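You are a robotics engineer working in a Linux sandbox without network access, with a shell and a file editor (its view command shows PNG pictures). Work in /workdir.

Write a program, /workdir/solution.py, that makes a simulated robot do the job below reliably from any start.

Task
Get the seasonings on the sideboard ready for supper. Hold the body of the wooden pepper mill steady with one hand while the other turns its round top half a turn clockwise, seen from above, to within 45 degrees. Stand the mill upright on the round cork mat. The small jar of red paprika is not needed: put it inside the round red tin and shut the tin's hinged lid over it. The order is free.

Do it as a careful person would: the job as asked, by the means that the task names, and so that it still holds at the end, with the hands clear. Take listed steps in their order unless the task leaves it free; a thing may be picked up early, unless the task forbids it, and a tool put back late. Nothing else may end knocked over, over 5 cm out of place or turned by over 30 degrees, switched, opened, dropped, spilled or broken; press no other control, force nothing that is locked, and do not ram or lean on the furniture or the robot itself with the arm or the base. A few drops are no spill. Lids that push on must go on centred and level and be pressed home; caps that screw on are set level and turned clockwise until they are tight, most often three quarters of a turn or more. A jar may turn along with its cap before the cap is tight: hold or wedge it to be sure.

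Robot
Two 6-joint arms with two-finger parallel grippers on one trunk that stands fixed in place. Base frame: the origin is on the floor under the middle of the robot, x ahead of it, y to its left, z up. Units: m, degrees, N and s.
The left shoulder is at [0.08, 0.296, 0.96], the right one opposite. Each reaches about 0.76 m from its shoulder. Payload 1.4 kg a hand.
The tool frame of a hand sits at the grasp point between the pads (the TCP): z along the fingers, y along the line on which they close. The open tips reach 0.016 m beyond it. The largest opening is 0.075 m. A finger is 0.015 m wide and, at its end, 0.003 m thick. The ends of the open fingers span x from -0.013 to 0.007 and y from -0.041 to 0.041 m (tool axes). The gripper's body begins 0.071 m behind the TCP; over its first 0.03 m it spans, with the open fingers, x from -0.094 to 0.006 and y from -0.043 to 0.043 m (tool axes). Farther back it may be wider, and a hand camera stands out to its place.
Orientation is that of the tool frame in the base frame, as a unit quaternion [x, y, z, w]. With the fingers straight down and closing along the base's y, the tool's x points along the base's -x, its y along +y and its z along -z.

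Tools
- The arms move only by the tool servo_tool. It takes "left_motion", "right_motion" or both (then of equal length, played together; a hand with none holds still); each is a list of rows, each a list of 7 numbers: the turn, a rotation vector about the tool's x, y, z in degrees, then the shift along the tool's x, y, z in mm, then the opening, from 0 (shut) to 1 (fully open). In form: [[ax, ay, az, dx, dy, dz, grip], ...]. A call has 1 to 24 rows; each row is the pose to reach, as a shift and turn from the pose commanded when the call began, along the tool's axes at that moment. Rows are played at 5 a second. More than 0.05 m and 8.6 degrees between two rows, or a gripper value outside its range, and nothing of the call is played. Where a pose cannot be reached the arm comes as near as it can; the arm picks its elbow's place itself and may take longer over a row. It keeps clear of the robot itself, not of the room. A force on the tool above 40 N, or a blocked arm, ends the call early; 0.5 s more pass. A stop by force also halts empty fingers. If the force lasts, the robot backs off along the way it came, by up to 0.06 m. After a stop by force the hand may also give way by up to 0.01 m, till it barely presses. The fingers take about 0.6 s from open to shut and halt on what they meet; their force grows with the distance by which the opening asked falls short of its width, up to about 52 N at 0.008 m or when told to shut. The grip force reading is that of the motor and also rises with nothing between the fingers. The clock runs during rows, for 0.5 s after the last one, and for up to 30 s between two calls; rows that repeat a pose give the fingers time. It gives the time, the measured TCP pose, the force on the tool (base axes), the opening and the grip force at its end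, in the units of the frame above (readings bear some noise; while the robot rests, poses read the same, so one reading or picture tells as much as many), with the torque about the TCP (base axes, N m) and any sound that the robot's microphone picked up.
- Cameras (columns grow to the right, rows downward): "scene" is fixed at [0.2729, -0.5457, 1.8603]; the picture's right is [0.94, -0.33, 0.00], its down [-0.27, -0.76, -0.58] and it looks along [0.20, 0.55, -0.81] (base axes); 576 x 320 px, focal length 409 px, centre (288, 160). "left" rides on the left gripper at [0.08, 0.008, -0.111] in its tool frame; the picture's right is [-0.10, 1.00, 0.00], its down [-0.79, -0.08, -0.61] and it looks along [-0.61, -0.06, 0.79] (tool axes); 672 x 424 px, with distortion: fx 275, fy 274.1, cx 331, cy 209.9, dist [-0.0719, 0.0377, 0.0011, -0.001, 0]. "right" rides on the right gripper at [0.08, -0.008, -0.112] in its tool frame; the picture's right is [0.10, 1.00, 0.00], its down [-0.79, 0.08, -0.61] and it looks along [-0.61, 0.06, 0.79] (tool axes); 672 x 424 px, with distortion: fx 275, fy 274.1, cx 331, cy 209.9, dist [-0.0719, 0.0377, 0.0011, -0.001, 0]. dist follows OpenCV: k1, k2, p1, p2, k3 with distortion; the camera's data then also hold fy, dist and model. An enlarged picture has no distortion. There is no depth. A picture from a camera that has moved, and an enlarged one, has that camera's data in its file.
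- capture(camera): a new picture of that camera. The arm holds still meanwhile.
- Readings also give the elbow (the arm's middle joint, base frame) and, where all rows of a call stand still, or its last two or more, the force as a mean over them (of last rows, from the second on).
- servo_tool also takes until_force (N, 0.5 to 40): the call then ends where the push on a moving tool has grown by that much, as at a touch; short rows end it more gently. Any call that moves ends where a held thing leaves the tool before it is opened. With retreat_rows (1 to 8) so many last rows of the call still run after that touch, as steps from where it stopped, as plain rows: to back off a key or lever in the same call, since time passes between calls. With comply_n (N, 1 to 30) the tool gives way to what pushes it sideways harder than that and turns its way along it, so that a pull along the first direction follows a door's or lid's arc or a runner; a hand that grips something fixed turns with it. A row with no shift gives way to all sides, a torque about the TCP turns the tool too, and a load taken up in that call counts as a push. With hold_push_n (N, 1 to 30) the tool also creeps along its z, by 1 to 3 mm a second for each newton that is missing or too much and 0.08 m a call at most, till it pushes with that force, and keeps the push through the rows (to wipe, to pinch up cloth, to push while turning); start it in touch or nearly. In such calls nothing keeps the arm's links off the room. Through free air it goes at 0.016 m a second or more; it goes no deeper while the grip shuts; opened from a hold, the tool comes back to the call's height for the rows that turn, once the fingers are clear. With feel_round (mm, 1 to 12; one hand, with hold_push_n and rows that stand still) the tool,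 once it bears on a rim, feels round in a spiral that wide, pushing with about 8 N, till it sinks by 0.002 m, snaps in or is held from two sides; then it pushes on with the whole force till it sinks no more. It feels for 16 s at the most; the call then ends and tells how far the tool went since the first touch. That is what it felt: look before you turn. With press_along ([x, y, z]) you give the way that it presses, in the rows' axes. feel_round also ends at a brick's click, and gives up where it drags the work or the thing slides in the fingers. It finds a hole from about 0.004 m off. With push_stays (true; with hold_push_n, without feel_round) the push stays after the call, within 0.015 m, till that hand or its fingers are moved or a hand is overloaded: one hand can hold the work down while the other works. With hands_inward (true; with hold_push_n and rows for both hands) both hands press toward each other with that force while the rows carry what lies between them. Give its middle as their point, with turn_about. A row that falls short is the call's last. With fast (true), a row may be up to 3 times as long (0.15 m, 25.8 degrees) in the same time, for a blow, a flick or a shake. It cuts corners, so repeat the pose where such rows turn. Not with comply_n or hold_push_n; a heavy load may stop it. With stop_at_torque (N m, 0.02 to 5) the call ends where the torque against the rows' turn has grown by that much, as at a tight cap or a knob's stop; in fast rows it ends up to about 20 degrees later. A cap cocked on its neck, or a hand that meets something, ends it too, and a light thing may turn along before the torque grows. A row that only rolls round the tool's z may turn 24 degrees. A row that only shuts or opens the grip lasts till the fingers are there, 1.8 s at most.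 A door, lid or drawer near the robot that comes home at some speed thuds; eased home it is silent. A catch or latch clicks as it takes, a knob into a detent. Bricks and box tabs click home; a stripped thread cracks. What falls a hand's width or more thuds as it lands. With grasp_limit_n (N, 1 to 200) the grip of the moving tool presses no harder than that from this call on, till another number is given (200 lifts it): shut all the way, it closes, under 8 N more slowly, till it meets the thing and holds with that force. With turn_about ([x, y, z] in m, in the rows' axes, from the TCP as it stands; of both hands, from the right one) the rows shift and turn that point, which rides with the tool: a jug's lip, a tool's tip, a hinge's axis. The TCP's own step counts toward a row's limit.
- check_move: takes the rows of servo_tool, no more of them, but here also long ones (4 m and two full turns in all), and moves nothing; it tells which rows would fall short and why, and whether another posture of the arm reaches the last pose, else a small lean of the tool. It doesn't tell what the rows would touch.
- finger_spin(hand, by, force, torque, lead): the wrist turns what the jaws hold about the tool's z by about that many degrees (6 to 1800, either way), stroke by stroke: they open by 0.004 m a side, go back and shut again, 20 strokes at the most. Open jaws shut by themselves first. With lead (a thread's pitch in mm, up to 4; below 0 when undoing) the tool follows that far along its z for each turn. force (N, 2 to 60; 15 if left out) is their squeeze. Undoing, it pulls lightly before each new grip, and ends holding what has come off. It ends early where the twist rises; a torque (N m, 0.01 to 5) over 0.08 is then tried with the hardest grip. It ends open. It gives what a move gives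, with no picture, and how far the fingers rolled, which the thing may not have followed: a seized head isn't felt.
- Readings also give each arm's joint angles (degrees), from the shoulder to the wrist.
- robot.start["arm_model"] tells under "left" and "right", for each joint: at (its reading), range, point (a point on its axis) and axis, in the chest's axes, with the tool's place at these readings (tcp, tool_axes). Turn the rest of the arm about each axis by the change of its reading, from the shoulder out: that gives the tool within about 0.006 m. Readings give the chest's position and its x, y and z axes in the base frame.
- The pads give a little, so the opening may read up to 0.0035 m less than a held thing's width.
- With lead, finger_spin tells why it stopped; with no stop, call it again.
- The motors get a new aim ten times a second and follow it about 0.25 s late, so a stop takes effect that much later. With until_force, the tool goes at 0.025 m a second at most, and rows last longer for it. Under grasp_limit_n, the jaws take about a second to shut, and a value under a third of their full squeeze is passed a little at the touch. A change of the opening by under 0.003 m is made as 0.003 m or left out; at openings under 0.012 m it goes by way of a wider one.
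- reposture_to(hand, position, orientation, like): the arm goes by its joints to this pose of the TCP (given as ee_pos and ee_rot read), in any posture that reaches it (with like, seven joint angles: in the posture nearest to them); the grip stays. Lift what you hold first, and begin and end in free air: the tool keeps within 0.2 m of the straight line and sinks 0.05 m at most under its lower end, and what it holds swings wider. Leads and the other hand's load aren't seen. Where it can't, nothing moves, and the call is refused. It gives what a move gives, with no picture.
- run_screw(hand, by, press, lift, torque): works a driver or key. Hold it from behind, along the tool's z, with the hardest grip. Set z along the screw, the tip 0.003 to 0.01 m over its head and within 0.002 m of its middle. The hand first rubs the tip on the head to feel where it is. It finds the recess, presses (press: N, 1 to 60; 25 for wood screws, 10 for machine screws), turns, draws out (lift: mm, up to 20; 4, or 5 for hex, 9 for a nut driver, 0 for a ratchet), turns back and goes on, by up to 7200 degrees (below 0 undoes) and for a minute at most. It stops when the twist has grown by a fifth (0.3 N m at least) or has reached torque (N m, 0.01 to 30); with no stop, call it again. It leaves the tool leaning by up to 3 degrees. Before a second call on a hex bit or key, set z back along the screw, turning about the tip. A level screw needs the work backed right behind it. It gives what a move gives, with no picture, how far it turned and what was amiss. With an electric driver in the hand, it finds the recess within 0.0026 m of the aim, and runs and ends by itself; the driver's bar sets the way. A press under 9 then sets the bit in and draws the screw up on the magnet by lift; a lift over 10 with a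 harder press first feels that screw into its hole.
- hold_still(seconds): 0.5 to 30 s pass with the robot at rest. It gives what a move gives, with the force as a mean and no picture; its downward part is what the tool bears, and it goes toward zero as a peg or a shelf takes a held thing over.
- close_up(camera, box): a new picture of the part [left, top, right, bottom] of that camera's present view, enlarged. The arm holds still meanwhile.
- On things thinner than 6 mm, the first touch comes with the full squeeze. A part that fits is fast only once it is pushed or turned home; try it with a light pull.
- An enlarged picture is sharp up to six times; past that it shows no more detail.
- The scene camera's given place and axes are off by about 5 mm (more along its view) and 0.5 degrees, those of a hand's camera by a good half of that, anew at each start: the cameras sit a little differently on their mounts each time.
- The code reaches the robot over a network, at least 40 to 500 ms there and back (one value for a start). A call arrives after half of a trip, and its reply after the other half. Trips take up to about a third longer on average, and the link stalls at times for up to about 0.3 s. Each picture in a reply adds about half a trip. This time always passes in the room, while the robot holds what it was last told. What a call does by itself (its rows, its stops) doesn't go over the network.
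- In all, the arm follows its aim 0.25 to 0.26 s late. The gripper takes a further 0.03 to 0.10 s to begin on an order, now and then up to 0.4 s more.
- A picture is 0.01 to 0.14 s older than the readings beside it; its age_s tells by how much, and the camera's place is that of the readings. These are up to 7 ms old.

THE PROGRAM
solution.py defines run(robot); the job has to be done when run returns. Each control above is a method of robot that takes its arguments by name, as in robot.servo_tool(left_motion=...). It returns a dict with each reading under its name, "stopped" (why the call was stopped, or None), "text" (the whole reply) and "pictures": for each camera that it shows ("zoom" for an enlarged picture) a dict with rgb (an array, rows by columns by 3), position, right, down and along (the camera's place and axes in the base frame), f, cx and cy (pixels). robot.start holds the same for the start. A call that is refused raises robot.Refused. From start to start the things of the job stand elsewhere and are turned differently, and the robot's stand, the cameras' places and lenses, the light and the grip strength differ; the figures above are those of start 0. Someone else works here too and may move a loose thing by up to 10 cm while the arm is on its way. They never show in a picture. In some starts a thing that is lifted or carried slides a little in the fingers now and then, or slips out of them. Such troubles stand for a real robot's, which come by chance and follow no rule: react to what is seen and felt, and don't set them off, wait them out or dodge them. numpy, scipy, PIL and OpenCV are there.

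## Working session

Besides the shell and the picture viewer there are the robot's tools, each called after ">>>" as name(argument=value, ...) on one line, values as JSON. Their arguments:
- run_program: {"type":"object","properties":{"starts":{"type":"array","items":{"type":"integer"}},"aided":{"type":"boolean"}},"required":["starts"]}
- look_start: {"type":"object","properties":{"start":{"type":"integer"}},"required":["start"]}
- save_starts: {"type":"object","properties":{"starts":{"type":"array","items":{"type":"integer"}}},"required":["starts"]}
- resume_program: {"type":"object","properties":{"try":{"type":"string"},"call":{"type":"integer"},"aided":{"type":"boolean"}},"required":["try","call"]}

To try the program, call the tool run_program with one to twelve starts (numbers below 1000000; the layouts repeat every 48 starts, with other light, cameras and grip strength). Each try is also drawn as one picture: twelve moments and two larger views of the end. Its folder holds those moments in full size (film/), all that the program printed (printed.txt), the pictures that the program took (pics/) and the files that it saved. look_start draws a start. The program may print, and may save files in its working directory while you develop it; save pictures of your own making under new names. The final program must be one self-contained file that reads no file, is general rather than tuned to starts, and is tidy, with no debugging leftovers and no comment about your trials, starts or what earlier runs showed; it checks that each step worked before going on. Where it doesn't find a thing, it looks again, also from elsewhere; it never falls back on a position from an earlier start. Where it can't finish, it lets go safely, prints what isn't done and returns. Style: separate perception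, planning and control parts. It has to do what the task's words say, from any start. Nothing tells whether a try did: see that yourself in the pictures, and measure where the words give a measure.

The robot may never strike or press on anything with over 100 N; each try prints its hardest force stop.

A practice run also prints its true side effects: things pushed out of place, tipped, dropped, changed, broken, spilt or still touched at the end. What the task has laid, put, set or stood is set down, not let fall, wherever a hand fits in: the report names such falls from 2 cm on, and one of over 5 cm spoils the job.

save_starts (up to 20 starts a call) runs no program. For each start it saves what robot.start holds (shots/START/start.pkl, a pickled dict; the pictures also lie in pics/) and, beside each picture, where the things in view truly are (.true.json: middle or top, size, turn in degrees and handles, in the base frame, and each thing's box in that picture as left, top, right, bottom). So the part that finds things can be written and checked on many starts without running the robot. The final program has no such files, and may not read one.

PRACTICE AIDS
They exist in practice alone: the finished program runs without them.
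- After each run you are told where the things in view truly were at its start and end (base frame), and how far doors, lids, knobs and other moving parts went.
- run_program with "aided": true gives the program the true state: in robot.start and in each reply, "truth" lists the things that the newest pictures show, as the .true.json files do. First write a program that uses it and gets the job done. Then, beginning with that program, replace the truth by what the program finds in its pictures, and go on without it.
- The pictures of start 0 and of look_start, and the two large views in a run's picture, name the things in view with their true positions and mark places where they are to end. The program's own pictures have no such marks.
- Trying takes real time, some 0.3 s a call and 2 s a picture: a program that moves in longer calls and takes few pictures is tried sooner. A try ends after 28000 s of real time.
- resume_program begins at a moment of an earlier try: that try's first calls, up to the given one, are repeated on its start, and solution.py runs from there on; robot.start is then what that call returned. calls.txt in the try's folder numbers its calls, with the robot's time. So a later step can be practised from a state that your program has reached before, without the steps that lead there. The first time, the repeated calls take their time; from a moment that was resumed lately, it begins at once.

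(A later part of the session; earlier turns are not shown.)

```bash
cd /workdir; ls; ls src dev; wc -l src/*.py; cat src/00_head.py src/05_things.py
```

```text
dev
pics
runs
shots
solution.py
src
start0
dev:
__pycache__
build.sh
common.py
err.pkl
fit0.py
g1.py
g2.py
g3.py
g4.py
g5.py
g6.py
geo.py
lib0.py
s2a.txt
s2b.txt
sheet.py
sheet0.png
sheet1.png
sheet2.png
sheet3.png
sol.py
study1.py
study2.py
tab.py
tab2.py
v.png
v2.png

src:
00_head.py
05_things.py
20_planning.py
   65 src/00_head.py
  133 src/05_things.py
  397 src/20_planning.py
  595 total
"""Seasonings for supper: paprika into the tin, lid shut, mill top turned, mill onto the mat.

The file has five parts: the things of the job, perception, planning, control and the job itself.
Lengths are in metres and angles in radians; poses are 4 x 4 matrices in the base frame.
"""
from dataclasses import dataclass, field, replace

import cv2
import numpy as np
from scipy.spatial.transform import Rotation

DEG = np.pi / 180
UP = np.array([0.0, 0.0, 1.0])


def pose(position, rotation=np.eye(3)):
    """Pose matrices from positions and rotation matrices, broadcast against each other."""
    position, rotation = np.asarray(position, float), np.asarray(rotation, float)
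    out = np.zeros(np.broadcast_shapes(position.shape[:-1], rotation.shape[:-2]) + (4, 4))
    out[..., :3, :3], out[..., :3, 3], out[..., 3, 3] = rotation, position, 1.0
    return out


def inverse(frame):
    back = np.swapaxes(frame[..., :3, :3], -1, -2)
    return pose(-np.einsum("...ij,...j->...i", back, frame[..., :3, 3]), back)


def apply(frame, points):
    """Points (n x 3) carried by one pose or by a stack of poses."""
    return np.asarray(points) @ np.swapaxes(frame[..., :3, :3], -1, -2) + frame[..., None, :3, 3]


def spin(axis, angle):
    """Rotation matrices about the x (0), y (1) or z (2) axis."""
    angle = np.asarray(angle, float)
    out = np.zeros(angle.shape + (3, 3))
    i, j = (axis + 1) % 3, (axis + 2) % 3
    out[..., axis, axis] = 1.0
    out[..., i, i] = out[..., j, j] = np.cos(angle)
    out[..., j, i], out[..., i, j] = np.sin(angle), -np.sin(angle)
    return out


def turn(vector):
    return Rotation.from_rotvec(vector).as_matrix()


def turn_vector(rotation):
    return Rotation.from_matrix(rotation).as_rotvec()


def heading(azimuth):
    """Level unit vectors at these azimuths."""
    return np.stack([np.cos(azimuth), np.sin(azimuth), np.zeros_like(azimuth)], -1)


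def shifted(frame, shift):
    return pose(frame[..., :3, 3] + shift, frame[..., :3, :3])


def unit(vectors):
    return vectors / np.maximum(np.linalg.norm(vectors, axis=-1, keepdims=True), 1e-12)


# ======================================================================================
# The things of the job and the robot's build
# ======================================================================================

TOP = 0.93  # height of the sideboard's top

# Outlines of the round things as (radius, height), from the middle of the foot to the middle of the top.
OUTLINES = {name: np.array(points) / 1000 for name, points in {
    "mill": [(0, 0), (25.5, 0), (28.5, 4), (28.8, 12), (28, 18), (23.4, 29), (19.7, 40), (19.9, 46), (21.5, 54),
             (25, 66), (19.8, 67), (25.5, 80), (22.2, 92.5), (18.5, 96.5), (11, 99.5), (5.2, 100.5), (5, 106),
             (0, 106)],
    "jar": [(0, 0), (18.8, 0), (20.6, 3), (20.6, 57), (18.5, 60), (19.8, 60.5), (19.8, 74), (18, 75), (0, 75)],
    "mat": [(0, 0), (89, 0), (90, 2), (90, 12), (88, 14), (0, 14)],
    "tin": [(0, 0), (67, 0), (70, 3), (70, 100), (0, 100)],
    "lid": [(0, 0), (70.8, 0), (70.8, 7), (40, 10.5), (0, 12)],
}.items()}
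RADIUS = {name: outline[:, 0].max() for name, outline in OUTLINES.items()}
HEIGHT = {name: outline[:, 1].max() for name, outline in OUTLINES.items()}
MILL_HEAD = 0.081  # height at which the mill's top is widest
TIN_WALL, TIN_FLOOR = 0.003, 0.009
HINGE = np.array([0.073, 0.0, 0.101])  # in the tin's frame, whose x points at the hinge
KNOB = np.array([-0.031, 0.0, 0.023])  # in the lid's frame
LID_OPEN = 105 * DEG


def lid_frame(tin, angle):
    """Pose of the middle of the lid's underside at these opening angles."""
    return tin @ pose(HINGE, spin(1, angle)) @ pose([-HINGE[0], 0.0, 0.0])


WIDEST = 0.075  # opening of the jaws
LEVEL_TOOL = np.array([[0.0, 0.0, 1.0], [0.0, 1.0, 0.0], [-1.0, 0.0, 0.0]])  # fingers ahead, camera below


def tool_pose(stance):
    """Tool poses from stances: x, y, z, then the fingers' azimuth, their dip and the roll about them."""
    stance = np.asarray(stance, float)
    return pose(stance[..., :3],
                spin(2, stance[..., 3]) @ spin(1, stance[..., 4]) @ spin(0, stance[..., 5]) @ LEVEL_TOOL)


def stance_of(frame):
    axes = frame[..., :3, :3] @ LEVEL_TOOL.T
    dip = np.arcsin(np.clip(-axes[..., 2, 0], -1, 1))
    upright = dip > 80 * DEG  # azimuth and roll are one and the same here, so the roll is taken as none
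    azimuth = np.where(upright, np.arctan2(-axes[..., 0, 1], axes[..., 1, 1]),
                       np.arctan2(axes[..., 1, 0], axes[..., 0, 0]))
    rest = spin(2, -azimuth) @ axes
    angles = [azimuth, np.arctan2(-rest[..., 2, 0], rest[..., 0, 0]), np.arctan2(-rest[..., 1, 2], rest[..., 1, 1])]
    return np.concatenate([frame[..., :3, 3], np.stack(angles, -1)], -1)


def _finger_balls():
    """Balls (x, y, z, radius) that fill the triangular finger on the +y side of shut jaws."""
    balls = []
    for z, back in [(13, -3), (6, -11), (-2, -19), (-11, -27), (-21, -36), (-32, -45), (-43, -54), (-54, -68),
                    (-64, -92)]:
        radius = np.clip(1.8 + 0.125 * (16 - z), 0, 11)
        count = int(np.clip(np.ceil((7 - back) / (3 * radius)), 2, 4))
        balls += [(x, radius, z, radius) for x in np.linspace(7 - radius, back + radius, count)]
    return np.array(balls) / 1000


class Arm:
    """Kinematics and bulk of one arm. Joints: yaw, shoulder, elbow, wrist dip, wrist yaw, roll."""

    SHOULDER, UPPER, FORE, WRIST, TOOL = 0.02, 0.264, np.array([0.245, 0, 0.06]), 0.074, np.array([0.1663, 0, -0.044])
    LOW = np.array([-140, -88, 14, -88, -88, -118]) * DEG
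    HIGH = np.array([140, 118, 175, 88, 88, 118]) * DEG
    FINGER = _finger_balls()
    # Convex groups of balls: the link that carries them (6 is the tool), then x, y, z and radius in mm.
    BULK = [(link, np.array(balls) / 1000) for link, balls in [
        (6, [(x, y, -84, 17) for x in (-9, -44, -79) for y in (-28, 0, 28)]),
        (6, [(-44, 0, z, 31) for z in (-110, -135, -160, -180)]),
        (6, [(x, 0, -122, 8) for x in (0, 15, 30, 45, 60)] + [(82, 0, -119, 18)]),
        (3, [(74, 0, 62, 38), (40, 0, 45, 30), (0, 0, 0, 42)]),
        (2, [(x, 0, 60, 32) for x in (50, 95, 140, 185, 225)]),
        (1, [(0, 0, z, 42) for z in (66, 132, 198, 264)])]]
    CAMERA_GROUP = 4  # the place of the camera's stalk among the groups, after the two fingers

    def __init__(self, name, start):
        self.name, self.side = name, 1 if name == "left" else -1
        points = np.array(start["arm_model"][name]["point"]) + start["chest position"]
        self.base = np.array([points[0, 0], points[0, 1], points[1, 2]])
        self.offsets = np.zeros(6)  # true minus read joint angles, as far as they are known

    def read_joints(self, reply):
        yaw, shoulder, _, elbow, dip, swing, roll = np.array(reply[self.name + "_joint angles"]) * DEG
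        return np.array([-self.side * yaw, shoulder, elbow, dip, self.side * (swing - np.pi / 2), -self.side * roll])

    def links(self, joints):
        """Poses of the six links and of the tool."""
        joints = np.moveaxis(np.asarray(joints), -1, 0)
        frames = [pose(self.base, spin(2, joints[0]))]
        for shift, axis, angle in [([self.SHOULDER, 0, 0], 1, joints[1]), (self.UPPER * UP, 1, joints[2] - np.pi / 2),
                                   (self.FORE, 1, joints[3]), ([self.WRIST, 0, 0], 2, joints[4]),
                                   (np.zeros(3), 0, joints[5])]:
            frames.append(frames[-1] @ pose(shift, spin(axis, angle)))
        return frames + [frames[-1] @ pose(self.TOOL, LEVEL_TOOL)]

    def tool(self, joints):
        return self.links(joints)[-1]

    def solve(self, tool):
        """Joint angles for tool poses, and the slack: about how far the tool is from the limits of its reach."""
        axes = tool[..., :3, :3] @ LEVEL_TOOL.T
        wrist = tool[..., :3, 3] - axes @ self.TOOL - self.base
        yaw = np.arctan2(wrist[..., 1], wrist[..., 0])
        axes = spin(2, -yaw) @ axes
        dip = np.arctan2(-axes[..., 2, 0], axes[..., 0, 0])
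        out = np.hypot(wrist[..., 0], wrist[..., 1]) - self.SHOULDER - self.WRIST * np.cos(dip)
        up = wrist[..., 2] + self.WRIST * np.sin(dip)
        span, fore, kink = np.hypot(out, up), np.linalg.norm(self.FORE), np.arctan2(self.FORE[2], self.FORE[0])
        bend = np.arccos(np.clip((span ** 2 - self.UPPER ** 2 - fore ** 2) / (2 * self.UPPER * fore), -1, 1))
        shoulder = np.arctan2(out, up) - np.arctan2(fore * np.sin(bend), self.UPPER + fore * np.cos(bend))
        joints = np.stack([yaw, shoulder, bend + kink, dip - shoulder - bend - kink + np.pi / 2,
                           np.arcsin(np.clip(axes[..., 1, 0], -1, 1)), np.arctan2(-axes[..., 1, 2], axes[..., 1, 1])], -1)
        room = np.minimum(joints - self.offsets - self.LOW, self.HIGH - joints + self.offsets).min(-1)
        return joints, np.minimum(self.UPPER + fore - span, 0.15 * room + np.where(bend > 0.1, 0, 1))

    def groups(self, joints, opening):
        """The arm's bulk as convex groups of balls (centres, radii); the two fingers come first."""
        links = self.links(joints)
        aside = links[6][..., None, :3, 1] * np.asarray(opening)[..., None, None] / 2
        fingers = [(apply(links[6], self.FINGER[:, :3] * [1, side, 1]) + side * aside, self.FINGER[:, 3])
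                   for side in (1, -1)]
        return fingers + [(apply(links[link], balls[:, :3]), balls[:, 3]) for link, balls in self.BULK]

    def balls(self, joints, opening):
        centres, radii = zip(*self.groups(joints, opening))
        return np.concatenate(centres, -2), np.concatenate(radii)
```

```bash
cd /workdir; cat src/20_planning.py; cat dev/build.sh dev/common.py dev/study2.py
```

```text
# ======================================================================================
# Planning
# ======================================================================================

ROOMY = 0.02  # a margin beyond which more room is worth nothing
TIGHT = 0.002  # a plan with less margin is not carried out
DECOR_DEPTH = 0.195  # behind this depth the sideboard carries its decorations, and the hands keep out
GRIP_HEIGHT = {"mill": 0.042, "jar": 0.060}
HOLD_HEIGHT, HEAD_GRIP_HEIGHT = 0.030, MILL_HEAD + 0.005
STANDOFF = 0.07  # where a hand halts before a thing, and where it withdraws to
STROKE = 45 * DEG
TIN_OPENING = 0.058


def _section_distance(radial, height, inner, outer, low, high):
    """Signed distance to a ring of rectangular section."""
    across, along = np.maximum(inner - radial, radial - outer), np.maximum(low - height, height - high)
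    return np.hypot(np.maximum(across, 0), np.maximum(along, 0)) + np.minimum(np.maximum(across, along), 0)


def lid_distance(lid, points):
    local = apply(inverse(lid), points)
    disc = _section_distance(np.hypot(local[..., 0], local[..., 1]), local[..., 2], -1, RADIUS["lid"], 0, 0.010)
    return np.minimum(disc, np.linalg.norm(local - KNOB, axis=-1) - 0.012)


def ball_distance(points, balls):
    centres, radii = balls
    squares = (points ** 2).sum(-1)[..., None] + (centres ** 2).sum(-1)[..., None, :]
    return (np.sqrt(np.maximum(squares - 2 * points @ np.swapaxes(centres, -1, -2), 0)) - radii).min(-1)


@dataclass
class World:
    """What a hand has to keep clear of."""

    inward: np.ndarray  # level unit vector from the sideboard's front edge towards its back
    front: float  # the front edge's place along that vector
    things: dict  # name: pose of the middle of its foot
    lid_angle: float
    back: float = DECOR_DEPTH
    other_arm: tuple = None

    def depth(self, points):
        return points @ self.inward - self.front

    def without(self, *names):
        return replace(self, things={name: frame for name, frame in self.things.items() if name not in names})

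    def with_thing(self, name, frame):
        return replace(self, things={**self.things, name: frame})

    def reaching(self, point):
        """The same world with the back boundary moved far enough to grasp at this point."""
        return replace(self, back=max(self.back, self.depth(point) + 0.045))

    def support(self, points):
        """Height of what a thing would stand on at these places."""
        height = np.full(np.shape(points)[:-1], TOP)
        for name, rise in (("mat", HEIGHT["mat"]), ("tin", TIN_FLOOR)):
            if name in self.things:
                over = np.linalg.norm(points[..., :2] - self.things[name][:2, 3], axis=-1) < RADIUS[name]
                height = np.where(over, TOP + rise, height)
        return height

    def distance(self, points, floors=True):
        """Distance to the nearest obstacle; without floors, what a thing may be stood on doesn't count."""
        depth = self.depth(points)
        nearest = self.back - depth
        if floors:
            nearest = np.minimum(nearest, _section_distance(depth, points[..., 2], 0, 9, 0, TOP))
        for name, frame in self.things.items():
            if name == "lid":
                nearest = np.minimum(nearest, lid_distance(frame, points))
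            elif floors or name != "mat":
                local = apply(inverse(frame), points)
                inner = RADIUS["tin"] - TIN_WALL if name == "tin" else -1
                nearest = np.minimum(nearest, _section_distance(np.hypot(local[..., 0], local[..., 1]), local[..., 2],
                                                                inner, RADIUS[name], 0, HEIGHT[name]))
        if self.other_arm is not None:
            centres, radii = self.other_arm
            close = np.all((points > centres.min(0) - 0.11) & (points < centres.max(0) + 0.11), -1)
            nearest[close] = np.minimum(nearest[close], ball_distance(points[close], self.other_arm))
        return nearest


def skin(name):
    """Points on the surface of a small thing, in its own frame."""
    ring = RADIUS[name] * heading(np.arange(8) * np.pi / 4)
    return np.concatenate([ring + level * HEIGHT[name] * UP for level in (0, 0.25, 0.5, 0.75, 1)])


def margins(world, arm, stances, opening):
    """For each stance, the lesser of the arm's clearance and its slack."""
    joints, slack = arm.solve(tool_pose(stances))
    margin, near = slack + 0.003, slack > -0.01
    centres, radii = arm.balls(joints[near], np.broadcast_to(opening, near.shape)[near])
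    margin[near] = np.minimum(margin[near], (world.distance(centres) - radii).min(-1))
    return margin


def load_margins(world, name, frames, floors=False):
    """Clearance of a carried thing at these poses."""
    return world.without(name).distance(apply(frames, skin(name)), floors).min(-1)


def worth(*parts):
    """Score of several margins: mostly the least of them, a little their mean."""
    parts = np.minimum(np.stack(np.broadcast_arrays(*parts)), ROOMY)
    return 0.8 * parts.min(0) + 0.2 * parts.mean(0), parts.min(0)


def search(judge, low, high, first=600, rounds=14, brood=120, seeds=()):
    """Evolutionary search in a box. judge maps rows of parameters to (scores, margins)."""
    rng = np.random.default_rng(0)
    low, high = np.asarray(low, float), np.asarray(high, float)
    trials = np.vstack([*seeds, rng.uniform(low, high, (first, len(low)))])
    scores, rooms = judge(trials)
    for step in range(rounds):
        best = np.argsort(-scores)[:brood // (4 + step) + 2]
        spread = (high - low) * 0.2 * 0.82 ** step * (rng.random((brood, len(low))) < 0.6)
        young = np.clip(trials[rng.choice(best, brood)] + spread * rng.normal(size=spread.shape), low, high)
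        trials, (scores, rooms) = np.vstack([trials[best], young]), (
            np.r_[old[best], new] for old, new in zip((scores, rooms), judge(young)))
    return trials[scores.argmax()], rooms[scores.argmax()]


def between(stances, count):
    """count evenly spread stances on each leg of a chain of stances, with its ends."""
    share = np.arange(1, count + 1)[:, None] / count
    legs = stances[..., :-1, None, :] + np.diff(stances, axis=-2)[..., None, :] * share
    return np.concatenate([stances[..., :1, :], legs.reshape(stances.shape[:-2] + (-1, 6))], -2)


def stances_at(point, azimuth, dip, roll=0.0):
    azimuth, dip, roll = np.broadcast_arrays(azimuth, dip, roll)
    return np.concatenate([np.broadcast_to(point, azimuth.shape + (3,)), np.stack([azimuth, dip, roll], -1)], -1)


def approach(grasp, rise=0.015):
    """The chain from the halt before a thing to the grasp."""
    halt = grasp.copy()
    halt[..., :3] += rise * UP - STANDOFF * heading(grasp[..., 3])
    return np.stack([halt, grasp], -2)


@dataclass
class Plan:
    arm: Arm
    margin: float
    chains: dict = field(default_factory=dict)  # name of a move: its stances


# ---- Carrying ------------------------------------------------------------------------

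@dataclass
class Goal:
    """Where a thing is to stand: within spread of a point, the nearer to it the better."""

    point: np.ndarray
    spread: float
    in_tin: bool = False
    pull: float = 0.3  # margin that is worth giving up for each metre nearer to the point


def _put_box(goal):
    """Bounds of: the spot's x and y, azimuth, the thing's lean, and the way in (x, y, azimuth, dip)."""
    way = np.array([0.03, 0.03, 0.4, 0.6]) * goal.in_tin
    high = np.r_[goal.spread, goal.spread, 85 * DEG, 10 * DEG, way]
    return -high, high


def _resting(name, grip, angles, spot, height):
    """Stances with these angles that put the thing's middle over a spot and its lowest point at a height."""
    points = apply(tool_pose(np.c_[np.zeros((len(angles), 3)), angles]) @ grip, skin(name))
    return np.c_[spot[:, :2] - points.mean(1)[:, :2], height - points[..., 2].min(1), angles]


def _put_chain(world, name, grip, goal, rows):
    """Stances from above the goal down to where the thing, held as grip tells, stands."""
    axis = grip[..., :3, 2] @ LEVEL_TOOL.T
    dip, roll = -np.arctan2(axis[..., 0], np.hypot(axis[..., 1], axis[..., 2])), np.arctan2(axis[..., 1], axis[..., 2])
    angles = np.stack(np.broadcast_arrays(rows[:, 2], dip + rows[:, 3], roll), -1)
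    spot = goal.point[:2] + rows[:, :2]
    down = _resting(name, grip, angles, spot, world.support(spot))
    if not goal.in_tin:
        return np.stack([down + [0, 0, 0.012, 0, 0, 0], down], 1)
    above = _resting(name, grip, angles + np.c_[rows[:, 6:], np.zeros(len(rows))], spot + rows[:, 4:6],
                     TOP + HEIGHT["tin"] + 0.018)
    free = down + np.outer(rows[:, 7], [0, 0, 0, 0, 0.3, 0]) + [0, 0, 0.03, 0, 0, 0]
    return np.stack([above, free, down], 1)


def _judge_put(world, arm, name, grip, goal, rows):
    chain = _put_chain(world, name, grip, goal, rows)
    path = between(chain, 3 if goal.in_tin else 1)
    frames = tool_pose(path) @ grip[..., None, :, :]
    parts = [load_margins(world, name, frames).min(1)]
    if goal.in_tin:
        parts.append(margins(world.without(name), arm, path, TIN_OPENING).min(1))
    else:
        leaving = between(approach(chain[:, -1]), 2)
        parts.append(margins(world.without(name), arm, np.concatenate([path[:, :1], leaving], 1), WIDEST).min(1))
        parts.append(world.depth(frames[:, -1, :3, 3]) - RADIUS[name])
    return parts, goal.pull * np.linalg.norm(rows[:, :2], axis=1) + 0.02 * abs(rows[:, 3]) + 0.002 * abs(rows[:, 6:]).sum(1)


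def grasp_stances(name, frame, azimuth, dip):
    return stances_at(frame[:3, 3] + GRIP_HEIGHT[name] * UP, azimuth, dip)


def plan_carry(world, arm, name, goal):
    """Chooses a grasp with which the thing can be both picked up and stood at the goal."""
    frame = world.things[name]
    world = world.reaching(frame[:3, 3])
    facing = np.arctan2(*(frame[:2, 3] - arm.base[:2])[::-1])

    def judge(rows):
        grasp = grasp_stances(name, frame, rows[:, 0], rows[:, 1])
        path = np.concatenate([between(approach(grasp), 3), grasp[:, None] + [0, 0, 0.02, 0, 0, 0]], 1)
        parts, cost = _judge_put(world, arm, name, inverse(tool_pose(grasp)) @ frame, goal, rows[:, 2:])
        score, margin = worth(margins(world.without(name), arm, path, WIDEST).min(1), *parts)
        return score - cost - 0.002 * abs(rows[:, 0] - facing) - 0.001 * abs(rows[:, 0] - rows[:, 4]), margin

    low, high = _put_box(goal)
    best, margin = search(judge, np.r_[facing - 70 * DEG, 20 * DEG, low], np.r_[facing + 70 * DEG, 55 * DEG, high],
                          rounds=20)
    grasp = grasp_stances(name, frame, *best[:2])
    put = _put_chain(world, name, inverse(tool_pose(grasp)) @ frame, goal, best[None, 2:])[0]
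    return Plan(arm, margin, {"pick": approach(grasp), "put": put})


def plan_put(world, arm, name, grip, goal):
    """Chooses how to stand a thing, held as grip tells, at the goal."""
    def judge(rows):
        parts, cost = _judge_put(world, arm, name, grip, goal, rows)
        score, margin = worth(*parts)
        return score - cost, margin

    best, margin = search(judge, *_put_box(goal), first=300)
    return Plan(arm, margin, {"put": _put_chain(world, name, grip, goal, best[None])[0]})


# ---- Turning the mill's top ----------------------------------------------------------

def turning_chains(foot, angles):
    """The holding and the turning hand's moves for the angles: holder's azimuth and dip, turner's azimuth and dip."""
    hold = stances_at(foot + HOLD_HEIGHT * UP, angles[..., 0], angles[..., 1])
    begin = stances_at(foot + HEAD_GRIP_HEIGHT * UP, angles[..., 2] + STROKE / 2, angles[..., 3])
    return {"hold": approach(hold, 0.005), "reach": approach(begin),
            "stroke": np.stack([begin, begin - [0, 0, 0, STROKE, 0, 0]], -2)}


def plan_turning(world, holder, turner, in_place):
    """Chooses the two grasps and, unless the mill is to stay in place, the spot for them.

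    The holder has to come in nearly level, or its fingers would cover the mill's top as well. Its camera then
    hangs lower than the sideboard's top, so the spot lies near the front edge.
    """
    now = world.things["mill"][:3, 3]
    bare = replace(world.without("mill"), other_arm=None)
    along = np.cross(UP, world.inward)

    def feet(rows):
        if in_place:
            return np.tile(now, (len(rows), 1))
        return np.outer(world.front + rows[:, 4], world.inward) + np.outer(rows[:, 5], along) + TOP * UP

    def judge(rows):
        foot = feet(rows)
        chains = turning_chains(foot, rows)
        stroke = between(chains["stroke"], 2)
        swing = np.concatenate([stroke, chains["reach"][:, :1], approach(stroke[:, -1])[:, :1]], 1)
        held = holder.balls(holder.solve(tool_pose(chains["hold"][:, 1]))[0], 2 * RADIUS["mill"])
        centres, radii = turner.balls(turner.solve(tool_pose(stroke[:, ::2]))[0], WIDEST)
        parts = [margins(bare, holder, between(chains["hold"], 2), WIDEST).min(1),
                 margins(bare, turner, swing, WIDEST).min(1),
                 (ball_distance(centres, (held[0][:, None], held[1])) - radii).min((1, 2))]
        if not in_place:
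            parts += [bare.distance(apply(pose(foot + 0.007 * UP), skin("mill"))[:, :8] + 0.04 * UP).min(1) - 0.01,
                      np.linalg.norm((foot - world.things["mat"][:3, 3])[:, :2], axis=1) - RADIUS["mat"] - 0.04]
        score, margin = worth(*parts)
        return score - 0.004 * (abs(rows[:, 1]) + abs(rows[:, 3])) + 0.05 * rows[:, 4] - 0.005 * np.linalg.norm(
            foot - now, axis=1), margin

    (hold_low, hold_high), (turn_low, turn_high) = (np.sort(-arm.side * np.array(span) * DEG)
                                                    for arm, span in ((holder, (0, 70)), (turner, (20, 100))))
    best, margin = search(judge, [hold_low, 0, turn_low, 5 * DEG, 0.05, -0.2],
                          [hold_high, 15 * DEG, turn_high, 35 * DEG, 0.09, 0.2], first=400, brood=80)
    return Plan(holder, margin, {"foot": feet(best[None])[0], "angles": best[:4]})


# ---- Shutting the lid ----------------------------------------------------------------

def _lid_moves(world, rows, side):
    """Stances and openings that keep the lid's edge between the jaws while it swings down."""
    (place, inset, behind, azimuth, dip, last_azimuth, last_dip, wide, narrow, last) = rows.T[:, :, None]
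    share = np.linspace(0, 1, 8)
    angles = world.lid_angle + (last - world.lid_angle) * share
    lids = lid_frame(world.things["tin"], angles)
    local = (RADIUS["lid"] - inset)[..., None] * heading(place) + (0.004 + behind * (1 - share))[..., None] * UP
    points = np.einsum("nkij,nkj->nki", lids[..., :3, :3], local) + lids[..., :3, 3]
    azimuth, dip = azimuth + (last_azimuth - azimuth) * share, dip + (last_dip - dip) * share
    normal = np.einsum("nkji,nkj->nki", spin(2, azimuth) @ spin(1, dip), side * lids[..., :3, 2])
    stances = stances_at(points, azimuth, dip, np.unwrap(np.arctan2(normal[..., 2], normal[..., 1])))
    return stances, wide + (narrow - wide) * share, angles


def _backed_off(stance, way):
    out = stance.copy()
    out[..., :3] -= way * tool_pose(stance)[..., :3, 2]
    return out


def plan_lid(world, arm):
    """Chooses how the open jaws go astride the lid's edge, to push it over and then to let it down.

    The lid falls shut by itself from about 65 degrees, so the lower the jaws can go with it, the more softly.
    """
    world = world.reaching(world.things["lid"][:3, 3])
    bare, fingers = world.without("lid"), 2 * len(arm.FINGER)

    def judge(rows, side):
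        stances, openings, angles = _lid_moves(world, rows, side)
        path = np.concatenate([stances, _backed_off(stances[:, -1:], 0.05)], 1)
        room = margins(bare, arm, path, np.c_[openings, openings[:, -1]]).min(1)
        entry = between(np.stack([_backed_off(stances[:, 0], 0.06), stances[:, 0]], 1), 3)
        entering = margins(world, arm, entry, openings[:, :1]).min(1)
        lids = lid_frame(world.things["tin"], angles)
        centres, radii = arm.balls(arm.solve(tool_pose(stances))[0], openings)
        gaps = lid_distance(lids, centres) - radii
        tips = np.stack([np.full_like(openings, 0.002), side * openings / 2, np.full_like(openings, 0.016)], -1)
        outer, inner = (apply(inverse(lids) @ tool_pose(stances), (tips * [1, sign, 1])[:, :, None])[:, :, 0]
                        for sign in (1, -1))
        pushes = np.where(angles > 50 * DEG, RADIUS["lid"] - np.hypot(outer[..., 0], outer[..., 1]), 1).min(1)
        bears = np.where(angles < 85 * DEG, RADIUS["lid"] - np.hypot(inner[..., 0], inner[..., 1]), 1).min(1)
        astride = np.minimum(outer[..., 2] - 0.006, -inner[..., 2]).min(1)
        score, margin = worth(room + 0.004, entering + 0.002, gaps[..., :fingers].min((1, 2)) + 0.010,
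                              gaps[..., fingers:].min((1, 2)) - 0.005, pushes - 0.005, astride + 0.01)
        lever = (HINGE[0] - outer[:, 0, 0]) - 0.07
        return (score + 0.2 * np.minimum(bears, 0.015) - 0.012 * rows[:, 9] - 0.03 * rows[:, 7:9].sum(1)
                + 0.1 * np.minimum(lever, 0.02)), margin

    low = [90 * DEG, 0.0, -0.025, -80 * DEG, -10 * DEG, -80 * DEG, -10 * DEG, 0.04, 0.032, 8 * DEG]
    high = [270 * DEG, 0.045, 0.025, 80 * DEG, 60 * DEG, 80 * DEG, 60 * DEG, WIDEST, 0.06, 42 * DEG]
    found = [(side, *search(lambda rows: judge(rows, side), low, high, first=500, rounds=20, brood=80))
             for side in (1, -1)]
    side, best, margin = max(found, key=lambda each: judge(each[1][None], each[0])[0][0])
    stances, openings, angles = (part[0] for part in _lid_moves(world, best[None], side))
    return Plan(arm, margin, {"enter": np.stack([_backed_off(stances[0], 0.06), stances[0]]), "swing": stances,
                              "openings": openings, "angles": angles,
                              "leave": np.stack([stances[-1], _backed_off(stances[-1], 0.05)])})


# ---- Getting there -------------------------------------------------------------------

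def plan_path(world, arm, start, end, opening, load=None):
    """A chain of stances from start to end round all obstacles; a load (name, grip) is kept low."""
    scale = np.array([1, 1, 1, 0.15, 0.15, 0.08])
    count = int(np.clip(np.linalg.norm((end - start) * scale) / 0.04 + 3, 4, 10))

    def chains(rows):
        vias = start + (end - start) * np.array([[1 / 3], [2 / 3]]) + rows.reshape(-1, 2, 6)
        return np.concatenate([np.tile(start, (len(rows), 1, 1)), vias, np.tile(end, (len(rows), 1, 1))], 1)

    def room_along(path):
        room = margins(world, arm, path, opening)
        if load is None:
            return room, 0.0
        frames = tool_pose(path) @ load[1]
        feet = frames[..., :3, 3]
        room = np.minimum.reduce([room, load_margins(world, load[0], frames),
                                  load_margins(world, load[0], frames, floors=True) + 0.012])
        exposure = (feet[..., 2] - TOP + 2 * np.maximum(0.04 - world.depth(feet), 0) + 0.2 * (1 - frames[..., 2, 2]))
        return room, exposure.mean(-1)

    ends = room_along(np.stack([start, end]))[0]

    def judge(rows):
        path = between(chains(rows), count)
        room, exposure = room_along(path)
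        steps = np.linalg.norm(np.diff(path, axis=1) * scale, axis=-1)
        gone = np.c_[np.zeros(len(rows)), steps.cumsum(1)]
        wanted = np.minimum(np.minimum(ends[0] + 0.3 * gone, ends[1] + 0.3 * (gone[:, -1:] - gone)), 1.5 * ROOMY)
        lack = np.maximum(wanted - room, 0)
        score = -lack.max(1) - lack.mean(1) - 0.02 * gone[:, -1] - 0.1 * exposure - 0.1 * steps.max(1)
        return score, (room - np.minimum(wanted - 2 * TIGHT, 0)).min(1)

    straight = np.zeros((1, 12))
    if judge(straight)[1][0] >= min(*ends, 1.5 * ROOMY) - 1e-4 and load is None:
        return Plan(arm, max(min(ends), TIGHT), {"path": np.stack([start, end])})
    bound = np.tile([0.2, 0.15, 0.15, 0.6, 0.6, 0.6 * (load is None)], 2)
    seeds = [straight, np.random.default_rng(1).uniform(-bound, bound, (60, 12)) / 3]
    best, margin = search(judge, -bound, bound, first=100, rounds=16, brood=40, seeds=seeds)
    return Plan(arm, margin, {"path": chains(best[None])[0]})


#!/bin/bash
cd /workdir; cat src/*.py > dev/sol.py; cp dev/sol.py solution.py
import pickle,json,time,sys
sys.path.insert(0,'/workdir/dev')
from sol import *
import sol
np.set_printoptions(precision=3,suppress=True,linewidth=220)
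NAMES={'mill':'pepper mill','jar':'paprika jar','mat':'cork trivet','tin':'empty biscuits caddy'}
EDGE={0:.375,5:.375,17:.375,22:.375,42:.375}
for k in [7,11,13,14,24,31,33,38,39,40]: EDGE[k]=.525
def truth(i):
    s=pickle.load(open(f'/workdir/shots/{i}/start.pkl','rb'))
    T={}
    for c in ['left','right','scene']:
        for t in json.load(open(f'/workdir/shots/{i}/pics/000_{c}.true.json'))['things']: T[t['name']]=t
    return s,T
def true_world(i,T):
    th={k:pose([*T[n]['centre'][:2],TOP],spin(2,(T[n]['yaw']+90)*DEG)) for k,n in NAMES.items()}
    th['lid']=lid_frame(th['tin'],LID_OPEN)
    return World(np.array([1.,0,0]),EDGE.get(i%48,.475),th,LID_OPEN)
from common import *
for i in map(int,sys.argv[1:]):
    s,T=truth(i); L,R=Arm('left',s),Arm('right',s); w=true_world(i,T); t0=time.time()
    p=plan_carry(w,R,'jar',Goal(w.things['tin'][:3,3],.03,True,0.05)); t1=time.time()
    o='%2d jar %5.1f %s %s'%(i,p.margin*1e3,(p.chains['pick'][1,3:5]/DEG).round(),(p.chains['put'][-1,3:5]/DEG).round())
    w=w.without('jar'); p=plan_lid(w,R); t2=time.time()
    o+=' |lid %4d %5.1f %s %s end %d w %s'%((T[NAMES['tin']]['yaw']+270)%360-180,p.margin*1e3,(p.chains['swing'][0,3:]/DEG).round(),(p.chains['swing'][-1,3:]/DEG).round(),p.chains['angles'][-1]/DEG,(p.chains['openings'][[0,-1]]*1e3).round())
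    w=w.with_thing('lid',lid_frame(w.things['tin'],0.))
    p0=plan_turning(w,L,R,True); p=plan_turning(w,L,R,False); t3=time.time()
    o+=' |turn %5.1f %5.1f %s %s'%(p0.margin*1e3,p.margin*1e3,(p.chains['foot'][:2]-[w.front,0]).round(2),(p.chains['angles']/DEG).round())
    c=plan_carry(w,L,'mill',Goal(p.chains['foot'],0.)); w=w.with_thing('mill',pose(p.chains['foot'])); c2=plan_carry(w,L,'mill',Goal(w.things['mat'][:3,3],.02))
    o+=' |mill %5.1f %5.1f'%(c.margin*1e3,c2.margin*1e3)
    print(o.replace('. ',' ').replace('.]',']'),flush=True)
print(t1-t0,t2-t1,t3-t2)
```

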